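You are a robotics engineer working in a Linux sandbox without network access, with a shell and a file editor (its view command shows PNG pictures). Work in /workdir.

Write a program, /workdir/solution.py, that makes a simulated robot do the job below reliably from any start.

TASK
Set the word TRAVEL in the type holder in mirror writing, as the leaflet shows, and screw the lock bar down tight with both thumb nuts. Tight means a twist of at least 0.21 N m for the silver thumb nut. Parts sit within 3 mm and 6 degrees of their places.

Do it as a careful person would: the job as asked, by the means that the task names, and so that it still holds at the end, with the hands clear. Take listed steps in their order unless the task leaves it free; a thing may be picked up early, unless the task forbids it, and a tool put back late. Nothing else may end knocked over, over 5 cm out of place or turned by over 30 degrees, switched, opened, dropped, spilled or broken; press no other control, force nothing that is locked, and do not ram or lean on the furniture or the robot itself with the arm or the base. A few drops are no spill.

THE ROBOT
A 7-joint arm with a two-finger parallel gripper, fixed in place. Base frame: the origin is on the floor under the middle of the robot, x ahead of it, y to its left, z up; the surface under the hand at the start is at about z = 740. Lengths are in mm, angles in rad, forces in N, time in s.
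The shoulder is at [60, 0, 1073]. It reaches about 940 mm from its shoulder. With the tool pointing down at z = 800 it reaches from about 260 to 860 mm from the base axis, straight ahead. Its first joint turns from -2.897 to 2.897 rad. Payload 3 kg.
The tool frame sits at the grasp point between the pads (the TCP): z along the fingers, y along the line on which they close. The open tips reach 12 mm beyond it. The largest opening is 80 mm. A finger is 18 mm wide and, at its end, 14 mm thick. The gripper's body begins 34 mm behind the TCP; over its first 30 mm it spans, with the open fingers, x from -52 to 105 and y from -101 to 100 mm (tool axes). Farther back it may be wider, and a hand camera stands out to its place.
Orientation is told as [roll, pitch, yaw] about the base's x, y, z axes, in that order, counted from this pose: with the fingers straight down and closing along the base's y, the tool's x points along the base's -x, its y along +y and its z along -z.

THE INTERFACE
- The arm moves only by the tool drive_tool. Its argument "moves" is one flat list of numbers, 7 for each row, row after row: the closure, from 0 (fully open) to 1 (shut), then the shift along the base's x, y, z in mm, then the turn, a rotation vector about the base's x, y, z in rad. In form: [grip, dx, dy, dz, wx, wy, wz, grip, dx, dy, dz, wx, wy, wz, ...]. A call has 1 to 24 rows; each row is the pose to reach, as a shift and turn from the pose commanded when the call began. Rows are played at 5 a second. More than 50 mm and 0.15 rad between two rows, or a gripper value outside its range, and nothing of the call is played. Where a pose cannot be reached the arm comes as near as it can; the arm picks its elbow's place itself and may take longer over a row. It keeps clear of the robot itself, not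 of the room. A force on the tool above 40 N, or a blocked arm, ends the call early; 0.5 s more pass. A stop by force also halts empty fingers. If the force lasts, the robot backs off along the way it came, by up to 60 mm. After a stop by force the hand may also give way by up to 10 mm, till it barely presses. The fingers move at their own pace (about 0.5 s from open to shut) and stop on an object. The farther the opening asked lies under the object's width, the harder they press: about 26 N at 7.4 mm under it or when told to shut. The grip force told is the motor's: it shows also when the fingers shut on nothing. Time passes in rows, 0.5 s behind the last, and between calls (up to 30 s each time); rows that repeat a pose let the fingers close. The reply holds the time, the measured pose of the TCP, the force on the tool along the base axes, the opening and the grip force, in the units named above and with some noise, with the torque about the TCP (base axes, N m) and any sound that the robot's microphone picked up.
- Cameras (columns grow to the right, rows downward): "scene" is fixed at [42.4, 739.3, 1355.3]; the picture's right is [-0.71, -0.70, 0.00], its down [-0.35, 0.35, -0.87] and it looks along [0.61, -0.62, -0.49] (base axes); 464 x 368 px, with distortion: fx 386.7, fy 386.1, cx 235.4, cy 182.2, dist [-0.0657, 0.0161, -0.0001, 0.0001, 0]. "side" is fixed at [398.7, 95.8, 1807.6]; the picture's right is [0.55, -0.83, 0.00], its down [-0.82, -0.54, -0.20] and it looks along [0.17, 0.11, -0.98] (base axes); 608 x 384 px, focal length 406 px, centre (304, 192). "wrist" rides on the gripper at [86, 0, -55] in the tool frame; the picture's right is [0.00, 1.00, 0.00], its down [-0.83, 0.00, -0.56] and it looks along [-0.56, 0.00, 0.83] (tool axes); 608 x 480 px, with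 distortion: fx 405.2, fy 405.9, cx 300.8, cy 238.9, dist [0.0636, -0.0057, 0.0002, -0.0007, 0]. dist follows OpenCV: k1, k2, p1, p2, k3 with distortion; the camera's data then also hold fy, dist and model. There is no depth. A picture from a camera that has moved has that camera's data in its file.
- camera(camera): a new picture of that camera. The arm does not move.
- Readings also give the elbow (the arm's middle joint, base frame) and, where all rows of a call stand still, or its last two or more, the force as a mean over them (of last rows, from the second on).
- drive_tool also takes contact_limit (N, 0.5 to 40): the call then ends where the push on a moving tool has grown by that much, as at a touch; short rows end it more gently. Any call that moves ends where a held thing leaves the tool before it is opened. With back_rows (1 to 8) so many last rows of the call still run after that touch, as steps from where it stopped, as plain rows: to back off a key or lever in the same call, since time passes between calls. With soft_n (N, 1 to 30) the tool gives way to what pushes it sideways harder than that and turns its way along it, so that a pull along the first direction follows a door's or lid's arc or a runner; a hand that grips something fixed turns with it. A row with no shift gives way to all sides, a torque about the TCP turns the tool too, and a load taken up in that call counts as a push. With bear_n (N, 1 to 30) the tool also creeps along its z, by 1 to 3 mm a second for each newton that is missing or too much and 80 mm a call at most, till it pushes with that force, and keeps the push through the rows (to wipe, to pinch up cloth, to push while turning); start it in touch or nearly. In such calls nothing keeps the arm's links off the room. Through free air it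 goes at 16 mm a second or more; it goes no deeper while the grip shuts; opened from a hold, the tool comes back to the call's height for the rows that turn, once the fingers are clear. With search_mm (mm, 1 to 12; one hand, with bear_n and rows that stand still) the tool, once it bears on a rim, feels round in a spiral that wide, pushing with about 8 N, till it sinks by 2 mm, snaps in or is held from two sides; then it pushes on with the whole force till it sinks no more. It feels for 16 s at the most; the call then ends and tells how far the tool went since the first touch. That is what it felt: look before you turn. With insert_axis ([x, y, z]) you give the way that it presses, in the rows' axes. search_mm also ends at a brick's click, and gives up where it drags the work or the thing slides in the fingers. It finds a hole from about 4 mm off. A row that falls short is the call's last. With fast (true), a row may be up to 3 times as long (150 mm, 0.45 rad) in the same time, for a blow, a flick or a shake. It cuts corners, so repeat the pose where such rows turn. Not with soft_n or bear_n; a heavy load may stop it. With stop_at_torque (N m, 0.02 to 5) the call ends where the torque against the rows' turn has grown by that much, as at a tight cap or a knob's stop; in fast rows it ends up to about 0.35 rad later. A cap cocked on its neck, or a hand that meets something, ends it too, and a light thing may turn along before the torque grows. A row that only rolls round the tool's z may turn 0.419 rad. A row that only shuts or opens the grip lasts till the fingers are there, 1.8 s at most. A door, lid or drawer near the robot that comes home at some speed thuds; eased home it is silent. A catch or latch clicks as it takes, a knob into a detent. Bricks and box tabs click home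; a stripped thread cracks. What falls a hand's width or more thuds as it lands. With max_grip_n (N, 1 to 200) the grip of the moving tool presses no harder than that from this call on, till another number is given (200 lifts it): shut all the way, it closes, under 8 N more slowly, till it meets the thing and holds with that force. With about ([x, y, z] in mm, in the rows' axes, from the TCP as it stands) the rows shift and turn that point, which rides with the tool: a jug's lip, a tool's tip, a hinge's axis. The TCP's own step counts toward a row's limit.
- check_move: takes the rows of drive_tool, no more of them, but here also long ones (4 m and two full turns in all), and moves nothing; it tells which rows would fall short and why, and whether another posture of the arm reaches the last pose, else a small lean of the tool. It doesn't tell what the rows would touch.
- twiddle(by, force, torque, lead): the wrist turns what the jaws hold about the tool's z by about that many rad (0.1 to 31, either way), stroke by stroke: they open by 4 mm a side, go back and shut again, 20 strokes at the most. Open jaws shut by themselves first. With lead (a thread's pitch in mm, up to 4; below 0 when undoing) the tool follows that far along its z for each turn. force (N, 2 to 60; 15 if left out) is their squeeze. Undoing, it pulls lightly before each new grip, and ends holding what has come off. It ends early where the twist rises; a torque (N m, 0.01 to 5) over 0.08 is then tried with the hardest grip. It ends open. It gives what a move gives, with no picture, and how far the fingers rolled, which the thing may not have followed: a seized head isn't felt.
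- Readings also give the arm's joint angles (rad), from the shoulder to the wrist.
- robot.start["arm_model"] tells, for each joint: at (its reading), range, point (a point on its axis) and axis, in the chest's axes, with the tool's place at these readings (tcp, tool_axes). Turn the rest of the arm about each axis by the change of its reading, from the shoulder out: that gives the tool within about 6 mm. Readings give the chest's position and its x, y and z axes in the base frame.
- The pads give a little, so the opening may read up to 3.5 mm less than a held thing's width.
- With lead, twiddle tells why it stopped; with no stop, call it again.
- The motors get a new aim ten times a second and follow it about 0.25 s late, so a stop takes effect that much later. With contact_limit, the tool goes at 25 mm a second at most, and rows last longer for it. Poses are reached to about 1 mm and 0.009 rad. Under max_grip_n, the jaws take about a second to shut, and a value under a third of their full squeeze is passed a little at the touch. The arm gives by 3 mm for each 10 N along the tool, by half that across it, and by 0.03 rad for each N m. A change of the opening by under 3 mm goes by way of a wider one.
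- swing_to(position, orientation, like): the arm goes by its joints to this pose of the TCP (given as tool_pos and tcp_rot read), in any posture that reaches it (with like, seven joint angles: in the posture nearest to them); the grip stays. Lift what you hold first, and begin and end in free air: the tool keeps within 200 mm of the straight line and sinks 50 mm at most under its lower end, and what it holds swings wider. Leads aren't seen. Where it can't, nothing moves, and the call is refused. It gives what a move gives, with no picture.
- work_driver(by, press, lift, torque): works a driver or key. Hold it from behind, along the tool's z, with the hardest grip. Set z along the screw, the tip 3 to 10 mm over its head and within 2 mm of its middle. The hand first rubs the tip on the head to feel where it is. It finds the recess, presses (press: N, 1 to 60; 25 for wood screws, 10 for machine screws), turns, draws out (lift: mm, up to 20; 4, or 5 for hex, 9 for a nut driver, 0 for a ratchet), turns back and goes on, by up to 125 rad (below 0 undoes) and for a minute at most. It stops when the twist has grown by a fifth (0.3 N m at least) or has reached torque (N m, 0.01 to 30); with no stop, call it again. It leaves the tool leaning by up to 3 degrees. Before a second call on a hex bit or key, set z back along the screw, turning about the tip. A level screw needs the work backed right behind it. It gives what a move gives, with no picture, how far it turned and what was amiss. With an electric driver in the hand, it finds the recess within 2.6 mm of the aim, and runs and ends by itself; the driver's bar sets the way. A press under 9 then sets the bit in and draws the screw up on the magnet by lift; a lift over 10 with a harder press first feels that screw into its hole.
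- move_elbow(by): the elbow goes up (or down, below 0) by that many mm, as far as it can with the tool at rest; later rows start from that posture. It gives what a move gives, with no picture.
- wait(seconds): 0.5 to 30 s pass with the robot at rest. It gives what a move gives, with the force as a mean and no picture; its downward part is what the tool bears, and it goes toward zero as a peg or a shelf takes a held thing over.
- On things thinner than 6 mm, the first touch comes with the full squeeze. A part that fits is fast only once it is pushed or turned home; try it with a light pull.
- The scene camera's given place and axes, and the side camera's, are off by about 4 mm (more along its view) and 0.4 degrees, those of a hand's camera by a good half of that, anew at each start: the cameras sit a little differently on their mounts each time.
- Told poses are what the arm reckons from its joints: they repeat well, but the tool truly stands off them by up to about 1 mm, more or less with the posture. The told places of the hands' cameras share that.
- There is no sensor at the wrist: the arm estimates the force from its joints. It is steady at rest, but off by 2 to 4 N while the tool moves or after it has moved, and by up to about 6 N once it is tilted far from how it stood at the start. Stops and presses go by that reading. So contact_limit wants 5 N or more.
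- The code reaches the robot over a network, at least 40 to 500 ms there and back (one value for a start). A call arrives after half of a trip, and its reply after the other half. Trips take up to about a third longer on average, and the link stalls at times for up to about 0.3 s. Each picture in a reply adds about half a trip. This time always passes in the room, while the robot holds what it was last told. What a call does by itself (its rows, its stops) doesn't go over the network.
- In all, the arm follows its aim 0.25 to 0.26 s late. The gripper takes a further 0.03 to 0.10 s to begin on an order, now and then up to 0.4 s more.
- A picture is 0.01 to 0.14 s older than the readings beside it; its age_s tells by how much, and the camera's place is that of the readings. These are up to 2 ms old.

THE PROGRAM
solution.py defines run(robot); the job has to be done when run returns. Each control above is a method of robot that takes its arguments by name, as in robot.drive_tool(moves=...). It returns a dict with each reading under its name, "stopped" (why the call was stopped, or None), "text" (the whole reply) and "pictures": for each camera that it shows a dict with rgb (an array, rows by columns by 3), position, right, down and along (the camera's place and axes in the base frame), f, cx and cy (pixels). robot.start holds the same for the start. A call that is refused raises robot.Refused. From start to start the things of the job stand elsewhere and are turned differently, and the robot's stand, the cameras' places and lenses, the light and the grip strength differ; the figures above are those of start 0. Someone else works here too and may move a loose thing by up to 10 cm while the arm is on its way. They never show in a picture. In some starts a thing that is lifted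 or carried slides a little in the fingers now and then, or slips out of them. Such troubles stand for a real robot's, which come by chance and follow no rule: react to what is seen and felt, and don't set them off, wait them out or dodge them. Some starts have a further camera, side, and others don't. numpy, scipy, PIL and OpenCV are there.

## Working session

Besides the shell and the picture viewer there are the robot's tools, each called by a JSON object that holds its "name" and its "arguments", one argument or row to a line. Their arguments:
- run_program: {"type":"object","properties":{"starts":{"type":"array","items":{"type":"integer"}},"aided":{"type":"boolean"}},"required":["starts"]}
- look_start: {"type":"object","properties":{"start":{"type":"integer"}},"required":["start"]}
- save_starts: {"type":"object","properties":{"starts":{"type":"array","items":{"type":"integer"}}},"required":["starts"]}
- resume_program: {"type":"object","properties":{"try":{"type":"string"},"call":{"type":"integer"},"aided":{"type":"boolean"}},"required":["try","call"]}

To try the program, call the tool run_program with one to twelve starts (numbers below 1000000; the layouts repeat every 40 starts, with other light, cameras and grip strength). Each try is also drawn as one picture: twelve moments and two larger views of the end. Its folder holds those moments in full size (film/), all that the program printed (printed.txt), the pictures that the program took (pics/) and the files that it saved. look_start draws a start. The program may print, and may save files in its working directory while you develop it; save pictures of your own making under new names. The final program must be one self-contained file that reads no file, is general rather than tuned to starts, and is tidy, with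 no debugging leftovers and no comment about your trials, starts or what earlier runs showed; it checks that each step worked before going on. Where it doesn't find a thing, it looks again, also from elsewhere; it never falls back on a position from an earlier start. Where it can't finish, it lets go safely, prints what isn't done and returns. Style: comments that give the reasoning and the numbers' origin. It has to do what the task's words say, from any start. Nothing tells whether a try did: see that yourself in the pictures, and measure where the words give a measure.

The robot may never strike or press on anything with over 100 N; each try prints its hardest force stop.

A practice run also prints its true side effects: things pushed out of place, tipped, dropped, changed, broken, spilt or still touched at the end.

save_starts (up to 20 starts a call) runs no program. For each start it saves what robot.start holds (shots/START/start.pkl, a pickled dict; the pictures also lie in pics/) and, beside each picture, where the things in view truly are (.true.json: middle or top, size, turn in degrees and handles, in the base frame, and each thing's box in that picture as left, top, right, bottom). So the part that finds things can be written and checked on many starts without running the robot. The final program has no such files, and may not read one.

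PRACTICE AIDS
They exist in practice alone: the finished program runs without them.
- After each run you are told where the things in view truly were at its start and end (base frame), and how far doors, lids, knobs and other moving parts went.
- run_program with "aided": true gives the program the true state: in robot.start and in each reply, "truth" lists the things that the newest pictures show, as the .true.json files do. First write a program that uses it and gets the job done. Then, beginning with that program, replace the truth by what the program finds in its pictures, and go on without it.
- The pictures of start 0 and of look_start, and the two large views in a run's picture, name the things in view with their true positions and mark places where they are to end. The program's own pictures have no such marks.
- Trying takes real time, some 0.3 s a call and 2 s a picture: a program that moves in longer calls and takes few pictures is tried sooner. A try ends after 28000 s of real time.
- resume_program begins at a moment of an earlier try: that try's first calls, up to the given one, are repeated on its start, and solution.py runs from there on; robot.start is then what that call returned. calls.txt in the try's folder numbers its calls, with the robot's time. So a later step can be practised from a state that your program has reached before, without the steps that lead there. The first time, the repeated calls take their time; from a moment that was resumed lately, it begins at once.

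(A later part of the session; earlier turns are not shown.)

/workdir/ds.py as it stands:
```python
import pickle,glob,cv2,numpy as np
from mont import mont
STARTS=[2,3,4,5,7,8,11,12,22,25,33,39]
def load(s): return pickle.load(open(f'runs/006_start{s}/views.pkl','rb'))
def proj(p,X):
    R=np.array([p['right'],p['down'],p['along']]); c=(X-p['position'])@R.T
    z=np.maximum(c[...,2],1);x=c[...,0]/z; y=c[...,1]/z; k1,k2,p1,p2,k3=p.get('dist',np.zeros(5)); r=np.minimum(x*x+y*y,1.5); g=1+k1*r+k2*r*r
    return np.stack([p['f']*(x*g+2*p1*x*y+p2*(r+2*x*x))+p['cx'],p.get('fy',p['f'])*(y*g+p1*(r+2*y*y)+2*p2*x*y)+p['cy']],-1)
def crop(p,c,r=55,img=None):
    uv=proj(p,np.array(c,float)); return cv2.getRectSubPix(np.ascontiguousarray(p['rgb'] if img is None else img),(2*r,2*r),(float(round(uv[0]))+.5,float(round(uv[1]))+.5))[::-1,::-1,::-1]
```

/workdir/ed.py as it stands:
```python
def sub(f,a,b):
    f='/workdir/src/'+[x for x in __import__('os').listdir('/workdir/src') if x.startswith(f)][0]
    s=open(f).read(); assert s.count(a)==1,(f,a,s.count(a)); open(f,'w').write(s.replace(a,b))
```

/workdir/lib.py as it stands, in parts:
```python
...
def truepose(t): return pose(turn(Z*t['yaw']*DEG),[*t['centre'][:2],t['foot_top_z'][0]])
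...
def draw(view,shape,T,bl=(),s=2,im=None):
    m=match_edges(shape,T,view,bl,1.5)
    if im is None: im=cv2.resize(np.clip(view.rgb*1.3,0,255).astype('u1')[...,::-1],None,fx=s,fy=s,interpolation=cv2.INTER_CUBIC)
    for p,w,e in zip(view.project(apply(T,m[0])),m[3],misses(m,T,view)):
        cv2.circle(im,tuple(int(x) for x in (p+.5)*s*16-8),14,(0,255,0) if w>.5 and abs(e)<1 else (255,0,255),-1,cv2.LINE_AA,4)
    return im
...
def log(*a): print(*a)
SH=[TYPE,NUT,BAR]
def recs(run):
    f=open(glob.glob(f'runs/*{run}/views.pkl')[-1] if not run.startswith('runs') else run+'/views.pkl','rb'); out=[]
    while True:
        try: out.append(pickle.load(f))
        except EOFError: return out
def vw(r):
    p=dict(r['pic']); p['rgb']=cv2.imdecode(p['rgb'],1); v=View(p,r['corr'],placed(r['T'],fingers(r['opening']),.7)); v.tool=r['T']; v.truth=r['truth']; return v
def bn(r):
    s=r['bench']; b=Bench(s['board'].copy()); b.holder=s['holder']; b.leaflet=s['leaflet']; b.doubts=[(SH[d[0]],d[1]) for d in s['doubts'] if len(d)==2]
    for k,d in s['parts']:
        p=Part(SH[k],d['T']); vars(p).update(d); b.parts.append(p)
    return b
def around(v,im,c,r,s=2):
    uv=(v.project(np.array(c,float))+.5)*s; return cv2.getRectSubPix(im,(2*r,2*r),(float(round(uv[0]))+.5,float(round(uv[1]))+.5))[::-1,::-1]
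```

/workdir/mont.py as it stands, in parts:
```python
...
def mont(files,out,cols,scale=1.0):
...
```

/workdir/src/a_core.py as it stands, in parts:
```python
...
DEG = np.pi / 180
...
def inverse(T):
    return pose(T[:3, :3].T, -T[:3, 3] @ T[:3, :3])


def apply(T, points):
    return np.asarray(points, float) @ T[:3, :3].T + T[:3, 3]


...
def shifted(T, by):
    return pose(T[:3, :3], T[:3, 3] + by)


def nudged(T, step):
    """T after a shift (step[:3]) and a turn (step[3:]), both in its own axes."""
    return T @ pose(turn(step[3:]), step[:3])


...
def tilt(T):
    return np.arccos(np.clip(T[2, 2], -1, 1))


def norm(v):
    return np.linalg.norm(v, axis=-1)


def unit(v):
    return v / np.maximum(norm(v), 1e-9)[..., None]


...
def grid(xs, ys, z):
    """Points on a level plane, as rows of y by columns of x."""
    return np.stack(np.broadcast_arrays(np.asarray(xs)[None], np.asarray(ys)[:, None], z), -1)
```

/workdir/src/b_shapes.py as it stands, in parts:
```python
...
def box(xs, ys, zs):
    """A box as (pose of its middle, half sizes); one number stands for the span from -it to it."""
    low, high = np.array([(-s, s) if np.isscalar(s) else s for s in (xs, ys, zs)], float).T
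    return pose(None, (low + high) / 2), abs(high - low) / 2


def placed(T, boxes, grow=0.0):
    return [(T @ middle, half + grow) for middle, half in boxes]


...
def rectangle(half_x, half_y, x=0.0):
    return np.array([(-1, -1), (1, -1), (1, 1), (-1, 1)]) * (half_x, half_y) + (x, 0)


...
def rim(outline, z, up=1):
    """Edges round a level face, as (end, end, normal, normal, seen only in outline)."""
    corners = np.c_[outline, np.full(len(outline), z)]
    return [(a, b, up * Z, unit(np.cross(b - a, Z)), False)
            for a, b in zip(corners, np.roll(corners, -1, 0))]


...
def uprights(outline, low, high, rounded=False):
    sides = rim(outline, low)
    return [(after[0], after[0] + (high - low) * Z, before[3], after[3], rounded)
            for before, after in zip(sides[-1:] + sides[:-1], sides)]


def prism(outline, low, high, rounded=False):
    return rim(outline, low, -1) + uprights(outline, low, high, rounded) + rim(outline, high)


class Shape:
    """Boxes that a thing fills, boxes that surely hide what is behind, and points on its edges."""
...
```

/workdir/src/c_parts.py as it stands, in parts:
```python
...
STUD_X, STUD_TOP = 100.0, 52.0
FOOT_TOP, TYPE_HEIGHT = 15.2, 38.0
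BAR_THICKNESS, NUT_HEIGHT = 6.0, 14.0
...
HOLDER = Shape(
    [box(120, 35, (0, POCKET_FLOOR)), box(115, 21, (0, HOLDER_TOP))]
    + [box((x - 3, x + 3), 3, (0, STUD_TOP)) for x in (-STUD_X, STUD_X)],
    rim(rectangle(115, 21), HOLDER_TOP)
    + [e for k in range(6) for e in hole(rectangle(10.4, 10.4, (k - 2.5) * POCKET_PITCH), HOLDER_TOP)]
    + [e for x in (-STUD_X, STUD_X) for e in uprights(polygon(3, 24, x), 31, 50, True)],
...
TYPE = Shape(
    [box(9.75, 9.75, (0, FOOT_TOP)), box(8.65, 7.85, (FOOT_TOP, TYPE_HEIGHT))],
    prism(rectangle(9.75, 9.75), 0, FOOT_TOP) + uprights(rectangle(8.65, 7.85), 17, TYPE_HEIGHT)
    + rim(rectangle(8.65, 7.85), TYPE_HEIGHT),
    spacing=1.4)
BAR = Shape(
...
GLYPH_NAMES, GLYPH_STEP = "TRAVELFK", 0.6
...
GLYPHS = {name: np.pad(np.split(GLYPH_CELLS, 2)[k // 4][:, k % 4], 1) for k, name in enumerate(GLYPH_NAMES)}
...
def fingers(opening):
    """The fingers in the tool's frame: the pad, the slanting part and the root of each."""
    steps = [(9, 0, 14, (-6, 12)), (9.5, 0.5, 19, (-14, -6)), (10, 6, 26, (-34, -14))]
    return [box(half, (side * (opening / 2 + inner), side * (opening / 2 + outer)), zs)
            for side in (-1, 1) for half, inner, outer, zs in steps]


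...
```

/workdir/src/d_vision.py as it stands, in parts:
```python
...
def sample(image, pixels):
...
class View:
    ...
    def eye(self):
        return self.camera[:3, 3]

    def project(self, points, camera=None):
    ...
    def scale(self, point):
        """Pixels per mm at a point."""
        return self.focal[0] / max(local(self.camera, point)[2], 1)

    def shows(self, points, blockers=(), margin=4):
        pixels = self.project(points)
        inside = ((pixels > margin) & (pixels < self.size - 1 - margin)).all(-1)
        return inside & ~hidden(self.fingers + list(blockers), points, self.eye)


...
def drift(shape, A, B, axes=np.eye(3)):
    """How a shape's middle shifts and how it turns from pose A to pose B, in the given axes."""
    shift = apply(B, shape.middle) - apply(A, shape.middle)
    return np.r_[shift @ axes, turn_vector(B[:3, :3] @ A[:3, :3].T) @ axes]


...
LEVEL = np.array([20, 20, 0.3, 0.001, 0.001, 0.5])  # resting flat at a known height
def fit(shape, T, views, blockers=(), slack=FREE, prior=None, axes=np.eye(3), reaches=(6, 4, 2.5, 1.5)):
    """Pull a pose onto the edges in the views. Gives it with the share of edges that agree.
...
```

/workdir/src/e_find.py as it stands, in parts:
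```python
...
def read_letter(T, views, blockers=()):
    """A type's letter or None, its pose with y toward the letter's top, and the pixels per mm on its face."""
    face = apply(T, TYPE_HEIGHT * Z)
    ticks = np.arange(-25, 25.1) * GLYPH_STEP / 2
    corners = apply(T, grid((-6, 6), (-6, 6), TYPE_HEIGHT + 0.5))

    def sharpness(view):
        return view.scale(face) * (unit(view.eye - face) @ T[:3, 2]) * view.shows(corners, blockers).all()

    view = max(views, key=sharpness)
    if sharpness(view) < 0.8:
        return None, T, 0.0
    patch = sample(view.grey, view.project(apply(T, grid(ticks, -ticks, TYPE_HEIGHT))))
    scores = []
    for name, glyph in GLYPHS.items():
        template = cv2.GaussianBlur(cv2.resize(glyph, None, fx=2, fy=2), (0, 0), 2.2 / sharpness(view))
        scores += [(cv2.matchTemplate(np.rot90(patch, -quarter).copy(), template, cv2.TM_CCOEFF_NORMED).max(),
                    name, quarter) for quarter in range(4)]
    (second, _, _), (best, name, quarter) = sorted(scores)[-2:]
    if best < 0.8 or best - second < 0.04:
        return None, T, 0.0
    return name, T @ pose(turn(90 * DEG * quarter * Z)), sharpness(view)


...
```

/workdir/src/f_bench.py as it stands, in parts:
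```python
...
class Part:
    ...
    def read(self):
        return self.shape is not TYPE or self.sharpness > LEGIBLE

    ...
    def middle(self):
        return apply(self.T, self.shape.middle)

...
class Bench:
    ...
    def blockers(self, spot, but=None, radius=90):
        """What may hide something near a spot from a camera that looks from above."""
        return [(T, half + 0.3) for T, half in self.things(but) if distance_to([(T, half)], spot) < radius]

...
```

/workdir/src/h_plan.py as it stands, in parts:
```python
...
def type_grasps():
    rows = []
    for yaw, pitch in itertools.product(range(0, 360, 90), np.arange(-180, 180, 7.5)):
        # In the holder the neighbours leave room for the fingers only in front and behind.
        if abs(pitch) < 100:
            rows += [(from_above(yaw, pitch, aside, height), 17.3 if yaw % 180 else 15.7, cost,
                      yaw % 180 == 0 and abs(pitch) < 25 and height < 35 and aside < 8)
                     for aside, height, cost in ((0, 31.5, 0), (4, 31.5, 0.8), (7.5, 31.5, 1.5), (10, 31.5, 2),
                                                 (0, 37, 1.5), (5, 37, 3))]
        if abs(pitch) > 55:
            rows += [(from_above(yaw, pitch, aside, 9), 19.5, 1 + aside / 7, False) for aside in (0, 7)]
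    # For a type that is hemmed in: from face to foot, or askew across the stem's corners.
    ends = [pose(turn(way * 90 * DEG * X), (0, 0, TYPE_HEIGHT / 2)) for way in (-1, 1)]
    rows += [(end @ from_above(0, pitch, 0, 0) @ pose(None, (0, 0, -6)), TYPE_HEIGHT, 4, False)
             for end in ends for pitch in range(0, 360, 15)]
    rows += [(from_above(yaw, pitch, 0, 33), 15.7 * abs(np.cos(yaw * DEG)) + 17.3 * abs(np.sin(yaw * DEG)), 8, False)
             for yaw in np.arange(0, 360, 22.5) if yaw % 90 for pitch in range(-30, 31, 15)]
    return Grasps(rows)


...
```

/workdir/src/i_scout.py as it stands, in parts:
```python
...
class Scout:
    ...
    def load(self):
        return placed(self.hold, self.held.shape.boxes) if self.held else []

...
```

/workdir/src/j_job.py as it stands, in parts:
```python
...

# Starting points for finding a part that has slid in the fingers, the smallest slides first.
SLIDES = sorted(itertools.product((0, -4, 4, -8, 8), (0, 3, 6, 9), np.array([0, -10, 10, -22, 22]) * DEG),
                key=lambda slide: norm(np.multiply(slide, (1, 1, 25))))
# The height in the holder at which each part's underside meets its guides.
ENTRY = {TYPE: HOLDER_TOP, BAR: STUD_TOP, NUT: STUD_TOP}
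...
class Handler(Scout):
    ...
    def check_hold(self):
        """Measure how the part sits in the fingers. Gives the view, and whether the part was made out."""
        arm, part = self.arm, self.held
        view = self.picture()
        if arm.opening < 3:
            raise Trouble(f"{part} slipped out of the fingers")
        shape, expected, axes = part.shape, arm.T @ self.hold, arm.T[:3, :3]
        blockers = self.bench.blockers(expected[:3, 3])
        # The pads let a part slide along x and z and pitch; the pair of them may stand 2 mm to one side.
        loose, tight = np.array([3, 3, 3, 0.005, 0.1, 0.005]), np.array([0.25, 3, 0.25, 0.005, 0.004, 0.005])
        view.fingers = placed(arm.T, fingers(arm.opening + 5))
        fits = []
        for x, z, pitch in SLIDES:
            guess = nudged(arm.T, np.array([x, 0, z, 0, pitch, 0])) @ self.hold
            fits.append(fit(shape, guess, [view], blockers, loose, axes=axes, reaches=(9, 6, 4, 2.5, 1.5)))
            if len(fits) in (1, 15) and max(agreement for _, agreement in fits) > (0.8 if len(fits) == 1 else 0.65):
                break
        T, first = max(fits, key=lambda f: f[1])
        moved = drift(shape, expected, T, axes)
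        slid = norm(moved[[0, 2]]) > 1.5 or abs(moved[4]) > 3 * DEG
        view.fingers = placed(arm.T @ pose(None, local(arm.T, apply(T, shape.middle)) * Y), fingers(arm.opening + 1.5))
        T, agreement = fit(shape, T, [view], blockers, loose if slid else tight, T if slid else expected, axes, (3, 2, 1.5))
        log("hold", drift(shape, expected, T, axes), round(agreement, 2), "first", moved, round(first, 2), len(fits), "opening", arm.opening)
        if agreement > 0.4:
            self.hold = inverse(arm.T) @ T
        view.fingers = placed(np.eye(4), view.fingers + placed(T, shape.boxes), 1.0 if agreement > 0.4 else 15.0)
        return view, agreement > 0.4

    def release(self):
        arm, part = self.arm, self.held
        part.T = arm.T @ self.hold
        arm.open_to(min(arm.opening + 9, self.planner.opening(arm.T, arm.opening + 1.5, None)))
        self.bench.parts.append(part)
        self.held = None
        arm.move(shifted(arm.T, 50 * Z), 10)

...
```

View /workdir/v/a.png

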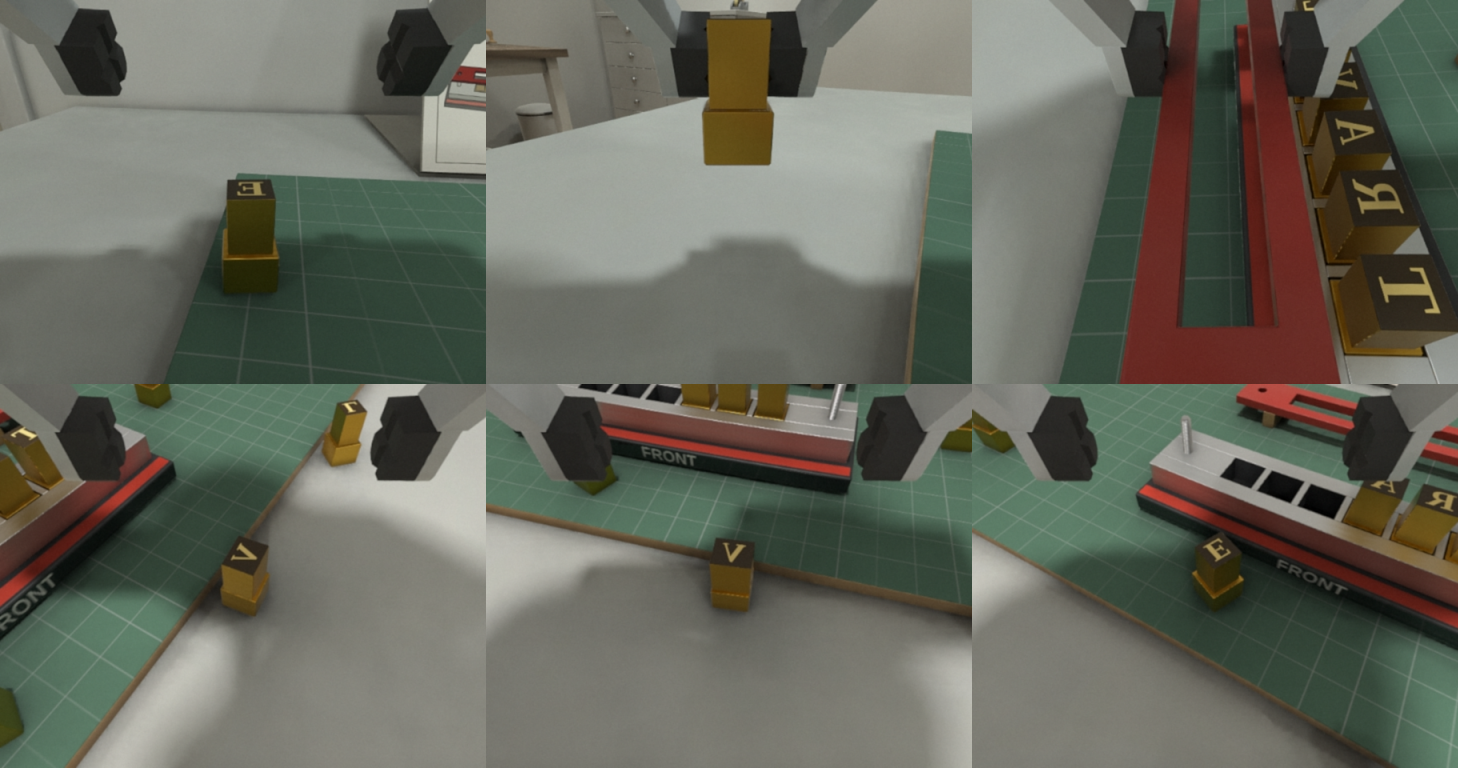

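```bash
cd /workdir && cat > gl.py <<'E'
from lib import *
ticks=np.arange(-31,31.1)*0.3
P={n:[] for n in GLYPH_NAMES}
for run in ('007_start1','008_start1','009_start6','016_start1','017_start1','017_start6'):
    for r in recs(run):
        if r['bench'] is None or r['held'] or not r['truth']: continue
        v=None
        ty=[t for t in r['truth'] if 'letter' in t['name']]
        for t in ty:
            if t['tilt']>1: continue
            n=t['name'][13].upper()
            if len(P[n])>=60: continue
            v=v or vw(r); T=truepose(t); face=apply(T,38*Z)
            sh=v.scale(face)*(unit(v.eye-face)@Z)
            bl=[b for o in ty if o is not t and o['tilt']<2 for b in placed(truepose(o),TYPE.boxes,.5)]+placed(r['bench']['holder'] if r['bench']['holder'] is not None else np.eye(4),HOLDER.boxes)
            if sh<1.9 or not v.shows(apply(T,grid((-9,9),(-9,9),38.5)),bl).all(): continue
            T,a=fit(TYPE,T,[v],bl,LEVEL)
            if a>0.6: P[n].append((sh,sample(v.grey,v.project(apply(T,grid(ticks,-ticks,38))))))
pickle.dump(P,open('patches2.pkl','wb'))
print({n:len(p) for n,p in P.items()})
rows=[]
for n,ps in P.items():
    sc=[]
    for sh,p in ps:
        t=cv2.GaussianBlur(cv2.resize(GLYPHS[n],None,fx=2,fy=2),(0,0),2.2/sh)
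        _,m,_,loc=cv2.minMaxLoc(cv2.matchTemplate(p,t,cv2.TM_CCOEFF_NORMED)); sc.append((m,loc[0]-(63-t.shape[1])/2,loc[1]-(63-t.shape[0])/2))
    sc=np.array(sc); print(n,np.percentile(sc[:,0],[0,10,50]),np.median(sc[:,1:],0),sc[:,1:].std(0))
    ps=sorted(ps,key=lambda x:-x[0]); rows.append(np.hstack([ps[int(i)][1] for i in np.linspace(0,len(ps)-1,10)]))
cv2.imwrite('v/a.png',cv2.resize(np.vstack(rows)*1.3,None,fx=1.6,fy=1.6))
E
python3 gl.py
```

```text
{'T': 33, 'R': 45, 'A': 36, 'V': 44, 'E': 23, 'L': 11, 'F': 1, 'K': 4}
T [0.93 0.95 0.96] [0.5 0.5] [0.59 0.55]
R [0.96 0.97 0.98] [0.5 0.5] [0.53 0.39]
A [0.89 0.96 0.98] [0.5 0.5] [1.8  0.49]
V [0.95 0.97 0.98] [0.5 0.5] [1.64 0.47]
E [0.92 0.94 0.96] [0.5 0.5] [0.85 0.34]
L [0.95 0.95 0.97] [0.5 0.5] [2.31 0.45]
F [0.98 0.98 0.98] [0.5 0.5] [0. 0.]
K [0.97 0.98 0.98] [0.5 0.5] [0.43 0.  ][ WARN:0@18.672] global loadsave.cpp:1063 imwrite_ Unsupported depth image for selected encoder is fallbacked to CV_8U.
```

View /workdir/v/a.png

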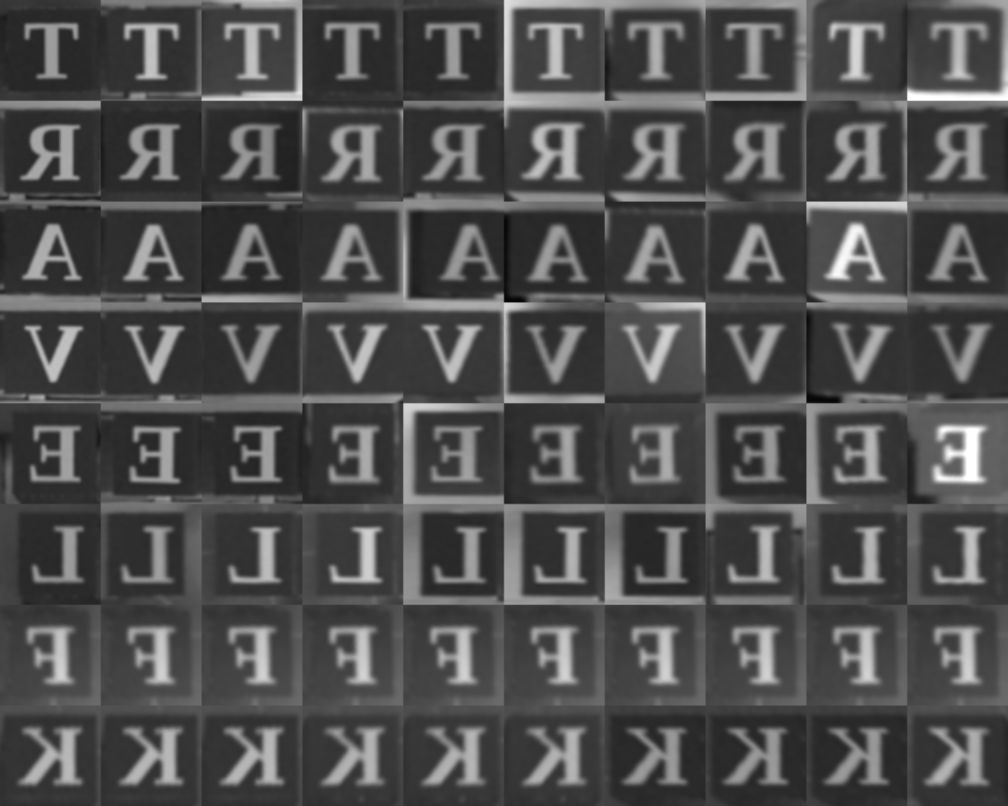

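```bash
cd /workdir && cat > q.py <<'E'
from lib import *
P=pickle.load(open('patches2.pkl','rb'))
for blur in (0,1.6):
  for n,ps in P.items():
    o=[];riv=set()
    for sh,p in ps:
        p=p[6:-6,6:-6]
        if blur: p=cv2.GaussianBlur(p,(0,0),blur); sh=1.2
        sc=sorted((cv2.matchTemplate(np.rot90(p,-q).copy(),cv2.GaussianBlur(cv2.resize(g,None,fx=2,fy=2),(0,0),2.2/sh),cv2.TM_CCOEFF_NORMED).max(),m,q) for m,g in GLYPHS.items() for q in range(4))
        own=[s for s in sc if s[1:]==(n,0)][0][0]; r=[s for s in sc if s[1:]!=(n,0)][-1]
        if max(own,r[0])>.8: o.append((own-r[0],(1-r[0])/(1-own))); riv.add(r[1:])
    o=np.array(o); print(blur,n,np.percentile(o[:,0],[0,50]).round(3).tolist(),np.percentile(o[:,1],[0,50]),riv)
R=recs('017_start1'); r=R[32]; v=vw(r); T=r['T']@r['held'][2]; v.fingers=placed(r['T'],fingers(r['opening']+5))
ax=r['T'][:3,:3]; loose=np.array([3,3,3,.005,.1,.005])
A,a=fit(TYPE,T,[v],(),loose,axes=ax,reaches=(9,6,4,2.5,1.5)); print(drift(TYPE,T,A,ax),a)
B=R[33]['held'][2]; B=r['T']@B
v.rgb*=1.6
mont([around(v,draw(v,TYPE,x,s=4),apply(T,TYPE.middle),380,4)[...,::-1] for x in (T,A,B)],'v/a.png',3,0.65)
E
python3 q.py
```

```text
0 T [0.177, 0.203] [3.88 6.32] {('T', 2)}
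0 R [0.146, 0.167] [5.42 8.76] {('R', 2), ('K', 0)}
0 A [0.033, 0.053] [2.1  3.19] {('V', 2)}
0 V [0.03, 0.042] [1.88 2.9 ] {('A', 2)}
0 E [0.072, 0.083] [2.4  2.89] {('F', 0), ('L', 0)}
0 L [0.019, 0.107] [1.15 4.77] {('E', 0)}
0 F [0.048, 0.048] [2.97 2.97] {('E', 0)}
0 K [0.168, 0.175] [7.5  9.81] {('R', 0)}
1.6 T [0.166, 0.198] [ 6.49 11.05] {('T', 2), ('F', 0)}
1.6 R [0.129, 0.15] [ 7.84 13.38] {('R', 2), ('K', 0)}
1.6 A [0.023, 0.034] [2.57 4.04] {('V', 2)}
1.6 V [0.022, 0.03] [2.05 3.86] {('A', 2)}
1.6 E [0.068, 0.076] [2.75 4.53] {('F', 0), ('L', 0)}
1.6 L [0.029, 0.104] [1.29 6.83] {('E', 0)}
1.6 F [0.042, 0.042] [3.45 3.45] {('E', 0)}
1.6 K [0.147, 0.155] [10.7  14.41] {('R', 0)}
[ 0.68  0.55  0.59  0.    0.12 -0.  ] 0.5992473757063183
```

View /workdir/v/a.png

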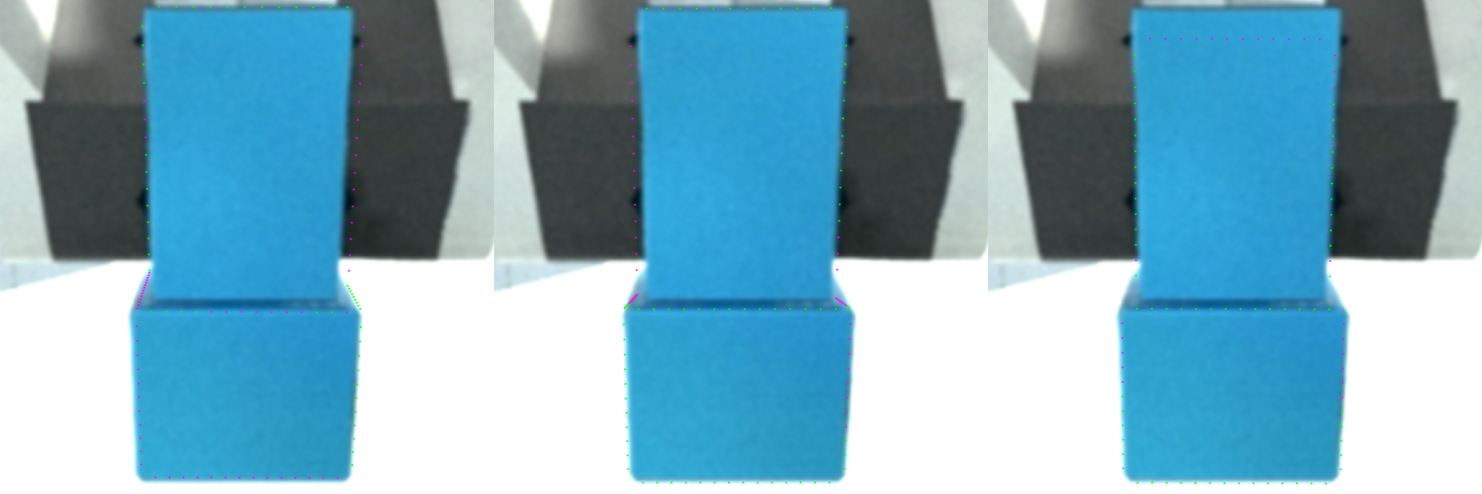

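```bash
cd /workdir && cat > q.py <<'E'
from ed import sub
sub('e_','''    if best < 0.8 or best - second < 0.04:
''','''    # V and an upturned A correlate at 0.95, so the margin is taken on what each leaves unexplained.
    if best < 0.8 or best - second < min(0.04, 0.5 * (1 - best)):
''')
s=open('src/j_job.py').read()
a=s.index('# Starting points'); b=s.index('# The height in the holder')
s=s[:a]+s[b:]
a=s.index("        shape, expected, axes = part.shape"); b=s.index("    def release")
s=s[:a]+'''        T, agreement = find_held(part.shape, arm.T @ self.hold, view, arm.T, arm.opening, self.bench.blockers(arm.T[:3, 3]))
        log("hold", drift(part.shape, arm.T @ self.hold, T, arm.T[:3, :3]), round(agreement, 2), "opening", arm.opening)
        made_out = agreement > 0.4
        if made_out:
            self.hold = inverse(arm.T) @ T
        view.fingers = placed(arm.T, fingers(arm.opening) + self.load(), 2.0 if made_out else 15.0)
        return view, made_out

'''+s[b:]
open('src/j_job.py','w').write(s)
open('src/e_find.py','a').write('''

# Starting points for finding a part that has slid in the fingers: along x, along z, and a pitch.
SLIDE_SIZE = np.array([1, 1, 25])
SLIDES = sorted(itertools.product((0, -4, 4, -8, 8), (0, 3, 6, 9), np.array([0, -10, 10, -22, 22]) * DEG),
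                key=lambda slide: norm(slide * SLIDE_SIZE))


def find_held(shape, expected, view, tool, opening, blockers):
    """The pose of the part in the fingers, and the share of its edges that agree."""
    axes = tool[:3, :3]
    # The pads let a part slide along x and z and pitch; the pair of them may stand 2 mm to one side.
    loose, tight = np.array([3, 3, 3, 0.005, 0.1, 0.005]), np.array([0.25, 3, 0.25, 0.005, 0.004, 0.005])
    view.fingers = placed(tool, fingers(opening + 5))
    unslid, _ = fit(shape, expected, [view], blockers, tight, axes=axes, reaches=(9, 6, 4))
    aside = axes[:, 1] * drift(shape, expected, unslid, axes)[1]
    # The pads bulge over the edges that they press on, so these are left out.
    view.fingers = placed(shifted(tool, aside), fingers(opening + 1), 1.0)
    fits = [fit(shape, unslid, [view], blockers, tight, expected, axes, (3, 2, 1.5))]

    def merit(result):
        slide = norm(drift(shape, expected, result[0], axes)[::2] * SLIDE_SIZE)
        return result[1] - 0.008 * slide - 0.08 * (result is not fits[0])

    for x, z, pitch in SLIDES:
        if len(fits) in (2, 16) and max(map(merit, fits)) > (0.75 if len(fits) == 2 else 0.55):
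            break
        guess = shifted(nudged(tool, np.array([x, 0, z, 0, pitch, 0])) @ inverse(tool) @ expected, aside)
        fits.append(fit(shape, guess, [view], blockers, loose, axes=axes, reaches=(9, 6, 4, 2.5, 1.5)))
    return max(fits, key=merit)
''')
E
python3 q.py; cat > th.py <<'E'
from lib import *
import glob
runs=[x.split('/')[1] for p in sys.argv[1:] for x in sorted(glob.glob(f'runs/{p}*/views.pkl'))]
for run in runs:
    prev=None
    for i,r in enumerate(recs(run)):
        first=prev is None or not prev['held']; prev=r
        if not r['held'] or not r['truth'] or r['opening']<3 or not first: continue
        sh=SH[r['held'][0]]; E=r['T']@r['held'][2]; v=vw(r); ax=r['T'][:3,:3]
        t=min(r['truth'],key=lambda t:norm(np.array(t['centre'])-apply(E,sh.middle)))
        t0=time.time(); T,a=find_held(sh,E,v,r['T'],r['opening'],bn(r).blockers(r['T'][:3,3]))
        d=drift(sh,E,T,ax)
        print(run[:3],i,r['held'][1],'d',np.r_[d[:3],d[4]/DEG].round(1),'err',((apply(T,sh.middle)-t['centre'])).round(1),'tilt %.0f/%d a %.2f %.1fs'%(tilt(T)/DEG,t['tilt'],a,time.time()-t0))
E
python3 th.py 007 009 016 017 | sed 's/  */ /g'
```

```text
007 14 T d [-2.1 1.2 -0.7 0.1] err [ 0.5 -0.4 -0.3] tilt 0/0 a 0.96 0.0s
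007 20 R d [ 0.4 0.1 -0.9 -1.8] err [-0. -0.9 -0. ] tilt 2/0 a 0.93 0.0s
007 23 A d [-0.4 -0.7 -0. -2. ] err [ 0.7 -0. -0.1] tilt 2/0 a 0.93 0.0s
007 26 V d [ 3.1 -0.6 -0.7 -3.5] err [ 0.1 -1.3 1.1] tilt 4/1 a 0.87 0.2s
007 31 E d [ 1.6 -0.6 0.8 15.1] err [ 0.1 -0. -1. ] tilt 15/0 a 0.72 0.2s
007 33 E d [-0.7 -0.5 3.2 2.3] err [ 0.6 0.4 -1.6] tilt 2/1 a 0.88 0.2s
007 38 L d [-0. -0.6 1.5 3.7] err [ 0.6 1.1 -2.3] tilt 3/0 a 0.86 0.0s
009 14 T d [-1.8 -0.4 0.8 -0.2] err [-0. -1.6 -0.9] tilt 0/0 a 0.87 0.0s
009 19 R d [-2.2 -0.8 0.9 -0.5] err [ 0.4 -1.6 -0.4] tilt 1/0 a 0.89 0.0s
009 21 R d [-1.8 -0.5 0.3 -1.1] err [-0.9 -1.6 -1. ] tilt 1/0 a 0.87 0.0s
009 28 A d [ 0.3 0.3 -0.1 -1.9] err [-0.3 -0.8 0. ] tilt 2/0 a 0.83 0.2s
009 31 V d [ 0. -0.4 -0.2 0.1] err [-0.9 -0.7 0.1] tilt 0/0 a 0.81 0.0s
009 34 E d [0.4 1. 0.3 0. ] err [-0.1 -0.9 0.1] tilt 1/1 a 0.77 0.0s
009 38 L d [-3.8 -0.7 1.8 4.7] err [-0.5 -2. -2.5] tilt 5/0 a 0.86 0.2s
009 41 bar d [ 0. -0. 0.3 0.1] err [-0.6 0.4 -0.3] tilt 0/0 a 0.55 2.0s
009 45 nut d [ 0.6 0.1 0.6 -0.2] err [-0.2 -1.9 -0.6] tilt 0/1 a 0.84 0.0s
009 59 nut d [-0.5 -0.7 -0.8 0.1] err [-0.7 0.1 0. ] tilt 0/1 a 0.76 0.0s
016 17 T d [-0.7 0.9 -0.9 0.2] err [0.2 0.3 0.3] tilt 0/0 a 0.78 0.0s
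016 22 R d [-0.7 -0.7 -0. -0.9] err [ 0.6 -0.3 -0.3] tilt 1/0 a 0.97 0.0s
016 25 A d [ 0.1 -0.6 0.2 -0. ] err [ 0.9 -0.1 -0.9] tilt 0/0 a 0.84 0.0s
016 28 V d [ 2.1 -0.3 0.1 -2.4] err [ 0.4 -1.5 -0.6] tilt 2/0 a 0.81 0.2s
016 33 E d [ 2.2 -0.4 -0.1 15.6] err [ 0.9 0.3 -2.2] tilt 16/0 a 0.69 0.2s
016 50 None d [ 0.3 0.7 -1.1 -2.7] err [ 0.4 -0.6 -0. ] tilt 87/89 a 0.81 0.2s
016 56 None d [-0.3 0.1 -0.6 -2.5] err [-0.5 0.2 -0.2] tilt 87/89 a 0.88 0.0s
016 62 None d [ 0.1 -0.1 -0.7 0.2] err [-0.1 -0.5 -1. ] tilt 90/89 a 0.81 0.2s
016 68 None d [-0.3 -0.8 -0.6 0.2] err [ 0. -0.4 -1.2] tilt 90/89 a 0.83 0.2s
016 74 None d [ 0.1 0.1 -0.5 0.2] err [-0.5 -0.4 -0.8] tilt 91/90 a 0.82 0.2s
016 80 None d [ 0.6 -0. -0.9 2. ] err [ 1. -0.5 0.1] tilt 92/89 a 0.74 0.2s
016 86 None d [-0.1 0.2 -0.8 -0.2] err [-0.3 -0.5 -0.3] tilt 90/89 a 0.84 0.2s
016 92 None d [-0.1 0.1 -1.2 -2.5] err [-0.2 -0.6 -0.8] tilt 87/89 a 0.82 0.2s
016 98 None d [-0.4 0.6 -0.9 -2.4] err [-0.2 0.2 0.1] tilt 88/89 a 0.82 0.2s
016 104 None d [ 0.2 0.3 -0.7 0. ] err [ 0.5 -0.3 -0.4] tilt 90/89 a 0.84 0.2s
016 110 None d [ 0.1 0.4 -0.7 0.1] err [-0.1 -0.6 -1. ] tilt 90/89 a 0.81 0.2s
016 116 None d [ 0.4 -0. 0.1 -0.1] err [-0. -0.6 -1.4] tilt 90/89 a 0.66 0.2s
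016 122 None d [ 0. 0.4 -0.6 -0.1] err [-0. 0. -0.6] tilt 90/89 a 0.81 0.2s
016 128 None d [ 0.2 -0. -0.3 -0. ] err [ 0.5 -0.3 -0.6] tilt 90/89 a 0.65 0.2s
017 14 T d [-0.8 0.8 -1. 0.2] err [ 0.3 0.9 -0.2] tilt 0/0 a 0.88 0.0s
017 19 R d [ 0. -0.7 -0.4 -1.1] err [ 0.3 -0.9 0.6] tilt 1/0 a 0.94 0.0s
017 24 A d [ 0.4 -0.4 -0.1 -1.6] err [ 0.8 -0.4 -0.1] tilt 1/0 a 0.93 0.0s
017 27 V d [ 0.9 -0.4 0.4 0. ] err [ 0. 0. -0.6] tilt 0/0 a 0.79 0.0s
017 32 E d [0.9 0.4 0.6 8.1] err [-0.4 0.4 -1.2] tilt 8/0 a 0.68 0.2s
017 37 E d [ 0.2 -0.2 -0.5 1.1] err [-0.3 -0.1 -0.5] tilt 91/90 a 0.85 0.2s
017 41 E d [ 0.5 0.8 -1. 1.2] err [-0.6 -0.8 -0.8] tilt 91/91 a 0.87 0.2s
017 45 E d [ 0.5 0.6 -0.6 0.8] err [-0.6 -0.5 -1. ] tilt 91/90 a 0.83 0.2s
017 49 E d [ 0.7 -0.4 -0.1 1. ] err [-0.1 -0.9 -0. ] tilt 91/90 a 0.83 0.2s
017 58 E d [ 0.4 0.1 -0.7 0.9] err [ 0.2 -0.4 -0.2] tilt 91/90 a 0.86 0.2s
017 62 E d [ 0.3 0.3 -0.7 1.3] err [-0.2 -0.3 -0.6] tilt 92/91 a 0.84 0.2s
017 72 E d [-0.1 -0.6 -0.1 -0.1] err [ 0.8 -0.9 0.2] tilt 0/0 a 0.84 0.0s
017 77 L d [ 0.8 -0.4 0.3 0.2] err [0. 0.1 0.1] tilt 0/0 a 0.84 0.2s
017 82 bar d [-0.4 -0.2 0.1 -0. ] err [ 0.5 -0.6 -0.6] tilt 0/0 a 0.77 0.0s
017 14 T d [-1.7 -1. 0.5 2.9] err [-1. -1.2 -0.4] tilt 3/0 a 0.85 0.2s
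017 19 R d [-2. -0.9 1.4 -0.6] err [ 0.4 -1.6 -0.5] tilt 1/0 a 0.87 0.0s
017 23 R d [-2.5 -0.5 -0.1 -1.1] err [-0.9 -1.7 -0.1] tilt 1/0 a 0.90 0.2s
017 30 A d [ 0.1 0.7 0.4 -1.9] err [-0.7 -1.1 -0.2] tilt 2/0 a 0.97 0.0s
017 76 V d [ 0.3 -0.8 -0.1 0.1] err [-0.5 -0.3 0.4] tilt 0/0 a 0.81 0.0s
```

```bash
cd /workdir && cat > q.py <<'E'
from ed import sub
sub('b_','opaque=None, symmetry=1):\n        self.boxes = boxes','opaque=None, symmetry=1, fillet=0.0):\n        self.boxes, self.edges, self.fillet = boxes, edges, fillet')
sub('d_','''    points = shape.points[keep]
''','''    # A rounded-off edge shows where the line of sight grazes it or, between two seen faces, at its middle.
    corner, graze = shape.first + shape.second, unit(np.cross(shape.tangents, sight))
    out = np.where((first & second)[:, None], unit(corner), graze * np.sign((graze * corner).sum(1, keepdims=True)))
    points = (shape.points + shape.fillet * (out - corner))[keep]
''')
E
python3 q.py; cat > dm.py <<'E'
from lib import *
import lib
D=[]
for run in ('007_start1','009_start6','016_start1','017_start1','017_start6'):
    prev=None;n=0
    for i,r in enumerate(recs(run)):
        first=prev is None or not prev['held']; prev=r
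        if not r['held'] or r['held'][0] or r['opening']<3 or not first or n>6: continue
        n+=1; E=r['T']@r['held'][2]; v=vw(r); ax=r['T'][:3,:3]
        find_held(TYPE,E,v,r['T'],r['opening'],[]); D.append((E,v,ax))
def mk(a,h,sx,sy,H,r):
    return Shape([box(a,a,(0,h)),box(sx,sy,(h,H))],prism(rectangle(a,a),0,h)+uprights(rectangle(sx,sy),17,H)+rim(rectangle(sx,sy),H),spacing=1.4,fillet=r)
def ev(p,show=False):
    s=mk(*p); A=[];P=[]
    for E,v,ax in D:
        T,a=fit(s,E,[v],(),np.array([1,3,1,.005,.002,.005]),axes=ax,reaches=(9,6,3,1.5)); A.append(a)
        if show: P.append(np.r_[drift(s,E,T,ax)[[0,2]],drift(s,E,fit(s,T,[v],(),np.array([3,3,3,.005,.1,.005]),axes=ax,reaches=(3,2,1.5))[0],ax)[4]/DEG])
    if show: print(p,np.mean(A).round(3),np.min(A).round(2),'x z pitch mean',np.mean(P,0),'sd',np.std(P,0),flush=True)
    return np.mean(A)
ev((9.75,15.2,8.65,7.85,38,0),1)
for r in (0,.6,1.0):
    for h in (15,16): ev((10,h,9,8,38,r),1)
p=np.array([10,15.5,9,8,38,.7]); best=ev(p)
for st in (.3,.3,.15):
    for k in range(6):
        for d in (st,-st):
            q=p.copy(); q[k]+=d; e=ev(q)
            if e>best: p,best=q,e; break
ev(p,1)
E
python3 dm.py
```

```text
(9.75, 15.2, 8.65, 7.85, 38, 0) 0.733 0.47 x z pitch mean [-0.29  0.    0.08] sd [1.14 0.62 2.07]
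(10, 15, 9, 8, 38, 0) 0.775 0.44 x z pitch mean [-1.28  0.62  0.18] sd [1.19 0.69 1.71]
(10, 16, 9, 8, 38, 0) 0.76 0.37 x z pitch mean [-0.99  0.52  0.08] sd [1.21 0.78 1.39]
(10, 15, 9, 8, 38, 0.6) 0.74 0.44 x z pitch mean [-0.73  0.22 -0.18] sd [1.11 0.58 1.89]
(10, 16, 9, 8, 38, 0.6) 0.763 0.41 x z pitch mean [-0.47  0.12  0.32] sd [1.15 0.71 1.28]
(10, 15, 9, 8, 38, 1.0) 0.721 0.48 x z pitch mean [-0.36  0.   -0.1 ] sd [1.12 0.66 1.9 ]
(10, 16, 9, 8, 38, 1.0) 0.74 0.41 x z pitch mean [-0.13 -0.13  0.4 ] sd [1.14 0.7  1.36]
[10.   15.2   9.3   8.15 38.    0.55] 0.787 0.43 x z pitch mean [-0.75  0.28  0.71] sd [1.09 0.8  2.22]
```

```bash
cd /workdir && cat > q.py <<'E'
from ed import sub
sub('c_','FOOT_TOP, TYPE_HEIGHT = 15.2, 38.0','FOOT_TOP, TYPE_HEIGHT = 16.0, 38.0')
sub('c_','''    [box(9.75, 9.75, (0, FOOT_TOP)), box(8.65, 7.85, (FOOT_TOP, TYPE_HEIGHT))],
    prism(rectangle(9.75, 9.75), 0, FOOT_TOP) + uprights(rectangle(8.65, 7.85), 17, TYPE_HEIGHT)
    + rim(rectangle(8.65, 7.85), TYPE_HEIGHT),
    spacing=1.4)''','''    [box(10, 10, (0, FOOT_TOP)), box(9, 8, (FOOT_TOP, TYPE_HEIGHT))],
    prism(rectangle(10, 10), 0, FOOT_TOP) + uprights(rectangle(9, 8), 17, TYPE_HEIGHT) + rim(rectangle(9, 8), TYPE_HEIGHT),
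    spacing=1.4, fillet=0.7)''')
sub('h_','17.3 if yaw % 180 else 15.7','18.0 if yaw % 180 else 16.0')
sub('h_','9), 19.5, 1 + aside / 7','9), 20.0, 1 + aside / 7')
sub('h_','15.7 * abs(np.cos(yaw * DEG)) + 17.3 * abs','16 * abs(np.cos(yaw * DEG)) + 18 * abs')
s=open('src/e_find.py').read()
s=s[:s.index('# Starting points for finding')]+'''def find_held(shape, expected, view, tool, opening, blockers):
    """The pose of the part in the fingers, and the share of its edges that agree."""
    axes = tool[:3, :3]
    # The pads let a part slide along x and z and pitch; the pair of them may stand 2 mm to one side.
    still, slid, pitched = (np.array([mm, 3, mm, 0.005, rad, 0.005]) for mm, rad in ((0.25, 0.002), (2, 0.002), (3, 0.1)))
    view.fingers = placed(tool, fingers(opening + 5))
    centred, _ = fit(shape, expected, [view], blockers, still, axes=axes, reaches=(9, 6, 4))
    aside = axes[:, 1] * drift(shape, expected, centred, axes)[1]
    # The pads bulge over the edges that they press on, so these are left out.
    view.fingers = placed(shifted(tool, aside), fingers(opening + 1), 1.0)
    slides = list(itertools.product((0, -4, 4, -8, 8), (0, 3, 6, 9)))
    # One picture tells the pitch poorly, so each further freedom has to explain clearly more.
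    stages = [(still, 0.0, [(0, 0, 0)]), (slid, 0.04, [(x, z, 0) for x, z in slides]),
              (pitched, 0.18, [(x, z, pitch * DEG) for x, z in slides for pitch in (0, -10, 10, -22, 22)])]
    fits = []
    for slack, toll, starts in stages:
        for x, z, pitch in starts:
            guess = shifted(nudged(tool, np.array([x, 0, z, 0, pitch, 0])) @ inverse(tool) @ expected, aside)
            T, agreement = fit(shape, guess, [view], blockers, slack, axes=axes, reaches=(8, 5, 2.5, 1.5))
            size = norm(drift(shape, expected, T, axes)[::2] * (1, 1, 25))
            fits.append((agreement - toll - 0.008 * size, T, agreement))
        merit, T, agreement = max(fits, key=lambda f: f[0])
        if merit > 0.8 - 5 * toll:
            break
    return T, agreement
'''
open('src/e_find.py','w').write(s)
E
python3 q.py; python3 th.py 007 009 016 017 | sed 's/  */ /g' | awk '!/None/' | cut -c1-90; cat t2.py
```

```text
007 14 T d [-1.5 1.2 -1.4 0. ] err [0.5 0. 0.5] tilt 0/0 a 0.82 0.3s
007 20 R d [-0.1 0. -0. 0. ] err [-0. -0.6 -0.9] tilt 0/0 a 0.85 0.0s
007 23 A d [ 0.1 -0.5 0.1 -0. ] err [ 0.5 -0.6 -0.2] tilt 0/0 a 0.73 0.3s
007 26 V d [ 0.3 -0.7 2.1 0. ] err [ 0.3 1.5 -1.7] tilt 0/1 a 0.70 0.3s
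007 31 E d [ 1.1 -0.6 -0.4 -0. ] err [ 0.2 -0.2 0.3] tilt 0/0 a 0.81 0.2s
007 33 E d [ 0. -0.5 2.7 -0. ] err [ 0.6 -0.4 -1.2] tilt 0/1 a 0.71 0.3s
007 38 L d [ 0.4 -0.6 1.1 0. ] err [ 0.7 0.6 -1.9] tilt 0/0 a 0.71 0.3s
009 14 T d [-1.7 -0.3 0.7 0.1] err [ 0. -1.5 -0.8] tilt 0/0 a 0.97 0.3s
009 19 R d [-2.2 -0.7 0.8 -0. ] err [ 0.4 -1.6 -0.3] tilt 0/0 a 0.96 0.2s
009 21 R d [-2.3 -0.5 0.5 -0. ] err [-0.9 -2. -1.2] tilt 0/0 a 0.94 0.3s
009 28 A d [-0.1 0.3 0.1 0. ] err [-0.3 -1.2 -0.1] tilt 0/0 a 0.76 0.3s
009 31 V d [-1.9 -0.4 2. -0. ] err [-0.9 -2. -2.4] tilt 0/0 a 0.80 0.3s
009 34 E d [-0.3 1.1 1.6 -0. ] err [-0.2 -0.3 -1.3] tilt 1/1 a 0.76 0.3s
009 38 L d [-0.8 -0.6 -1.9 0.1] err [-0.4 0.4 1.7] tilt 0/0 a 0.74 0.3s
009 41 bar d [-0.4 -0.4 1.8 -0. ] err [-0.3 0.8 -1.8] tilt 0/0 a 0.61 2.2s
009 45 nut d [ 0.6 0.1 0.6 -0. ] err [-0.2 -2. -0.6] tilt 0/1 a 0.83 0.0s
009 59 nut d [-0.5 -0.7 -0.8 0. ] err [-0.7 0.1 -0. ] tilt 0/1 a 0.76 0.3s
016 17 T d [-2.4 0.8 -0.3 0. ] err [ 0.1 -1.1 -0.8] tilt 0/0 a 0.98 0.3s
016 22 R d [-1.4 -0.7 0.7 0. ] err [ 0.7 0.3 -1.2] tilt 0/0 a 0.91 0.3s
016 25 A d [ 0. -0.5 0.2 0. ] err [ 0.9 0. -0.8] tilt 0/0 a 0.74 0.3s
016 28 V d [ 0.2 -0.4 2. 0. ] err [ 0.4 0.4 -2.5] tilt 0/0 a 0.77 0.3s
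016 33 E d [ 1.2 -0.4 -0.9 0. ] err [ 0.7 0.7 -1.1] tilt 0/0 a 0.82 0.2s
017 14 T d [-2.4 0.8 -0.3 0.1] err [ 0.2 -0.4 -1.2] tilt 0/0 a 0.99 0.3s
017 19 R d [-0.3 -0.7 -0.1 -0. ] err [ 0.3 -0.7 0.2] tilt 0/0 a 0.85 0.0s
017 24 A d [-0.1 -0.4 0.1 0. ] err [ 0.8 -0. -0.3] tilt 0/0 a 0.75 0.3s
017 27 V d [ 0.4 -0.5 1.3 -0. ] err [ 0.1 0.5 -1.6] tilt 0/0 a 0.79 0.3s
017 32 E d [ 1.1 0.3 -0.4 0. ] err [-0. -0.2 -0.4] tilt 0/0 a 0.81 0.2s
017 37 E d [-0.2 -0.2 -0. -0.1] err [-0.5 0.1 -1.1] tilt 90/90 a 0.84 0.0s
017 41 E d [-0. 0.8 -0.3 -0.1] err [-1. -0.5 -1.5] tilt 90/91 a 0.85 0.0s
017 45 E d [ 0.1 0.6 0.1 -0.1] err [-0.9 -0.3 -1.6] tilt 90/90 a 0.72 0.2s
017 49 E d [ 0.4 -0.5 0.4 -0.1] err [-0.4 -0.7 -0.5] tilt 90/90 a 0.82 0.0s
017 58 E d [-0. 0. -0. -0.1] err [-0.2 -0.2 -0.9] tilt 90/90 a 0.74 0.2s
017 62 E d [-0.1 0.2 -0.1 -0.1] err [-0.6 -0.1 -1.2] tilt 90/91 a 0.83 0.0s
017 72 E d [-1.3 -0.7 1.3 -0. ] err [ 0.8 0.2 -1.2] tilt 0/0 a 0.77 0.3s
017 77 L d [-0.4 -0.5 2.1 -0. ] err [ 0.1 1.3 -1.7] tilt 0/0 a 0.81 0.3s
017 82 bar d [-0.4 -0.2 0.1 -0. ] err [ 0.6 -0.6 -0.6] tilt 0/0 a 0.77 0.4s
017 14 T d [-1.5 -1. 0.5 0.1] err [-1. -1. -0.5] tilt 0/0 a 0.95 0.3s
017 19 R d [-2. -0.9 1.3 -0. ] err [ 0.3 -1.6 -0.4] tilt 0/0 a 0.99 0.2s
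017 23 R d [-3. -0.5 0.2 -0. ] err [-0.9 -2.2 -0.4] tilt 0/0 a 0.92 0.3s
017 30 A d [-0.1 0.7 0.4 0. ] err [-0.7 -0.9 -0.2] tilt 0/0 a 0.79 0.3s
017 76 V d [-1.5 -0.8 2. -0. ] err [-0.6 -1.5 -2.1] tilt 0/0 a 0.81 0.3s
from lib import *
for s in [int(a) for a in sys.argv[1:]] or STARTS:
    D=load(s); t0=time.time()
    B=find_board([View(pickle.load(open(f'shots/{s}/start.pkl','rb'))['pictures']['side'])],750)
    V=[mk(v) for v in D[:5]]; H=find_holder(V[0],B,110); Hs=[H]+[find_holder(v,H,20) for v in V[1:]]
    corr,H=calibrate(V,Hs); V=[mk(v,corr) for v in D]
    b=Bench(find_board(V[5:13],H[2,3])); b.holder=H; t1=time.time()
    b.leaflet=find_leaflet(V[:1]+V[5:13],b.board); t2=time.time()
    tr={(t['name'],tuple(t['centre'])):t for v in V[:13] for t in v.truth}.values()
    lf=[truepose(t)@pose(turn(X*63*DEG),[0,-96.5,0]) for t in tr if 'leaflet' in t['name']]
    b.update(V[:1]+V[5:13])
    print(s,offset(H,b.board)[[0,1,5]],'leaf',b.leaflet is not None and lf and offset(lf[0],b.leaflet)[[0,2,4]],np.diff([t0,t1,t2,time.time()]).round(1),compare(b,tr),flush=True)
```

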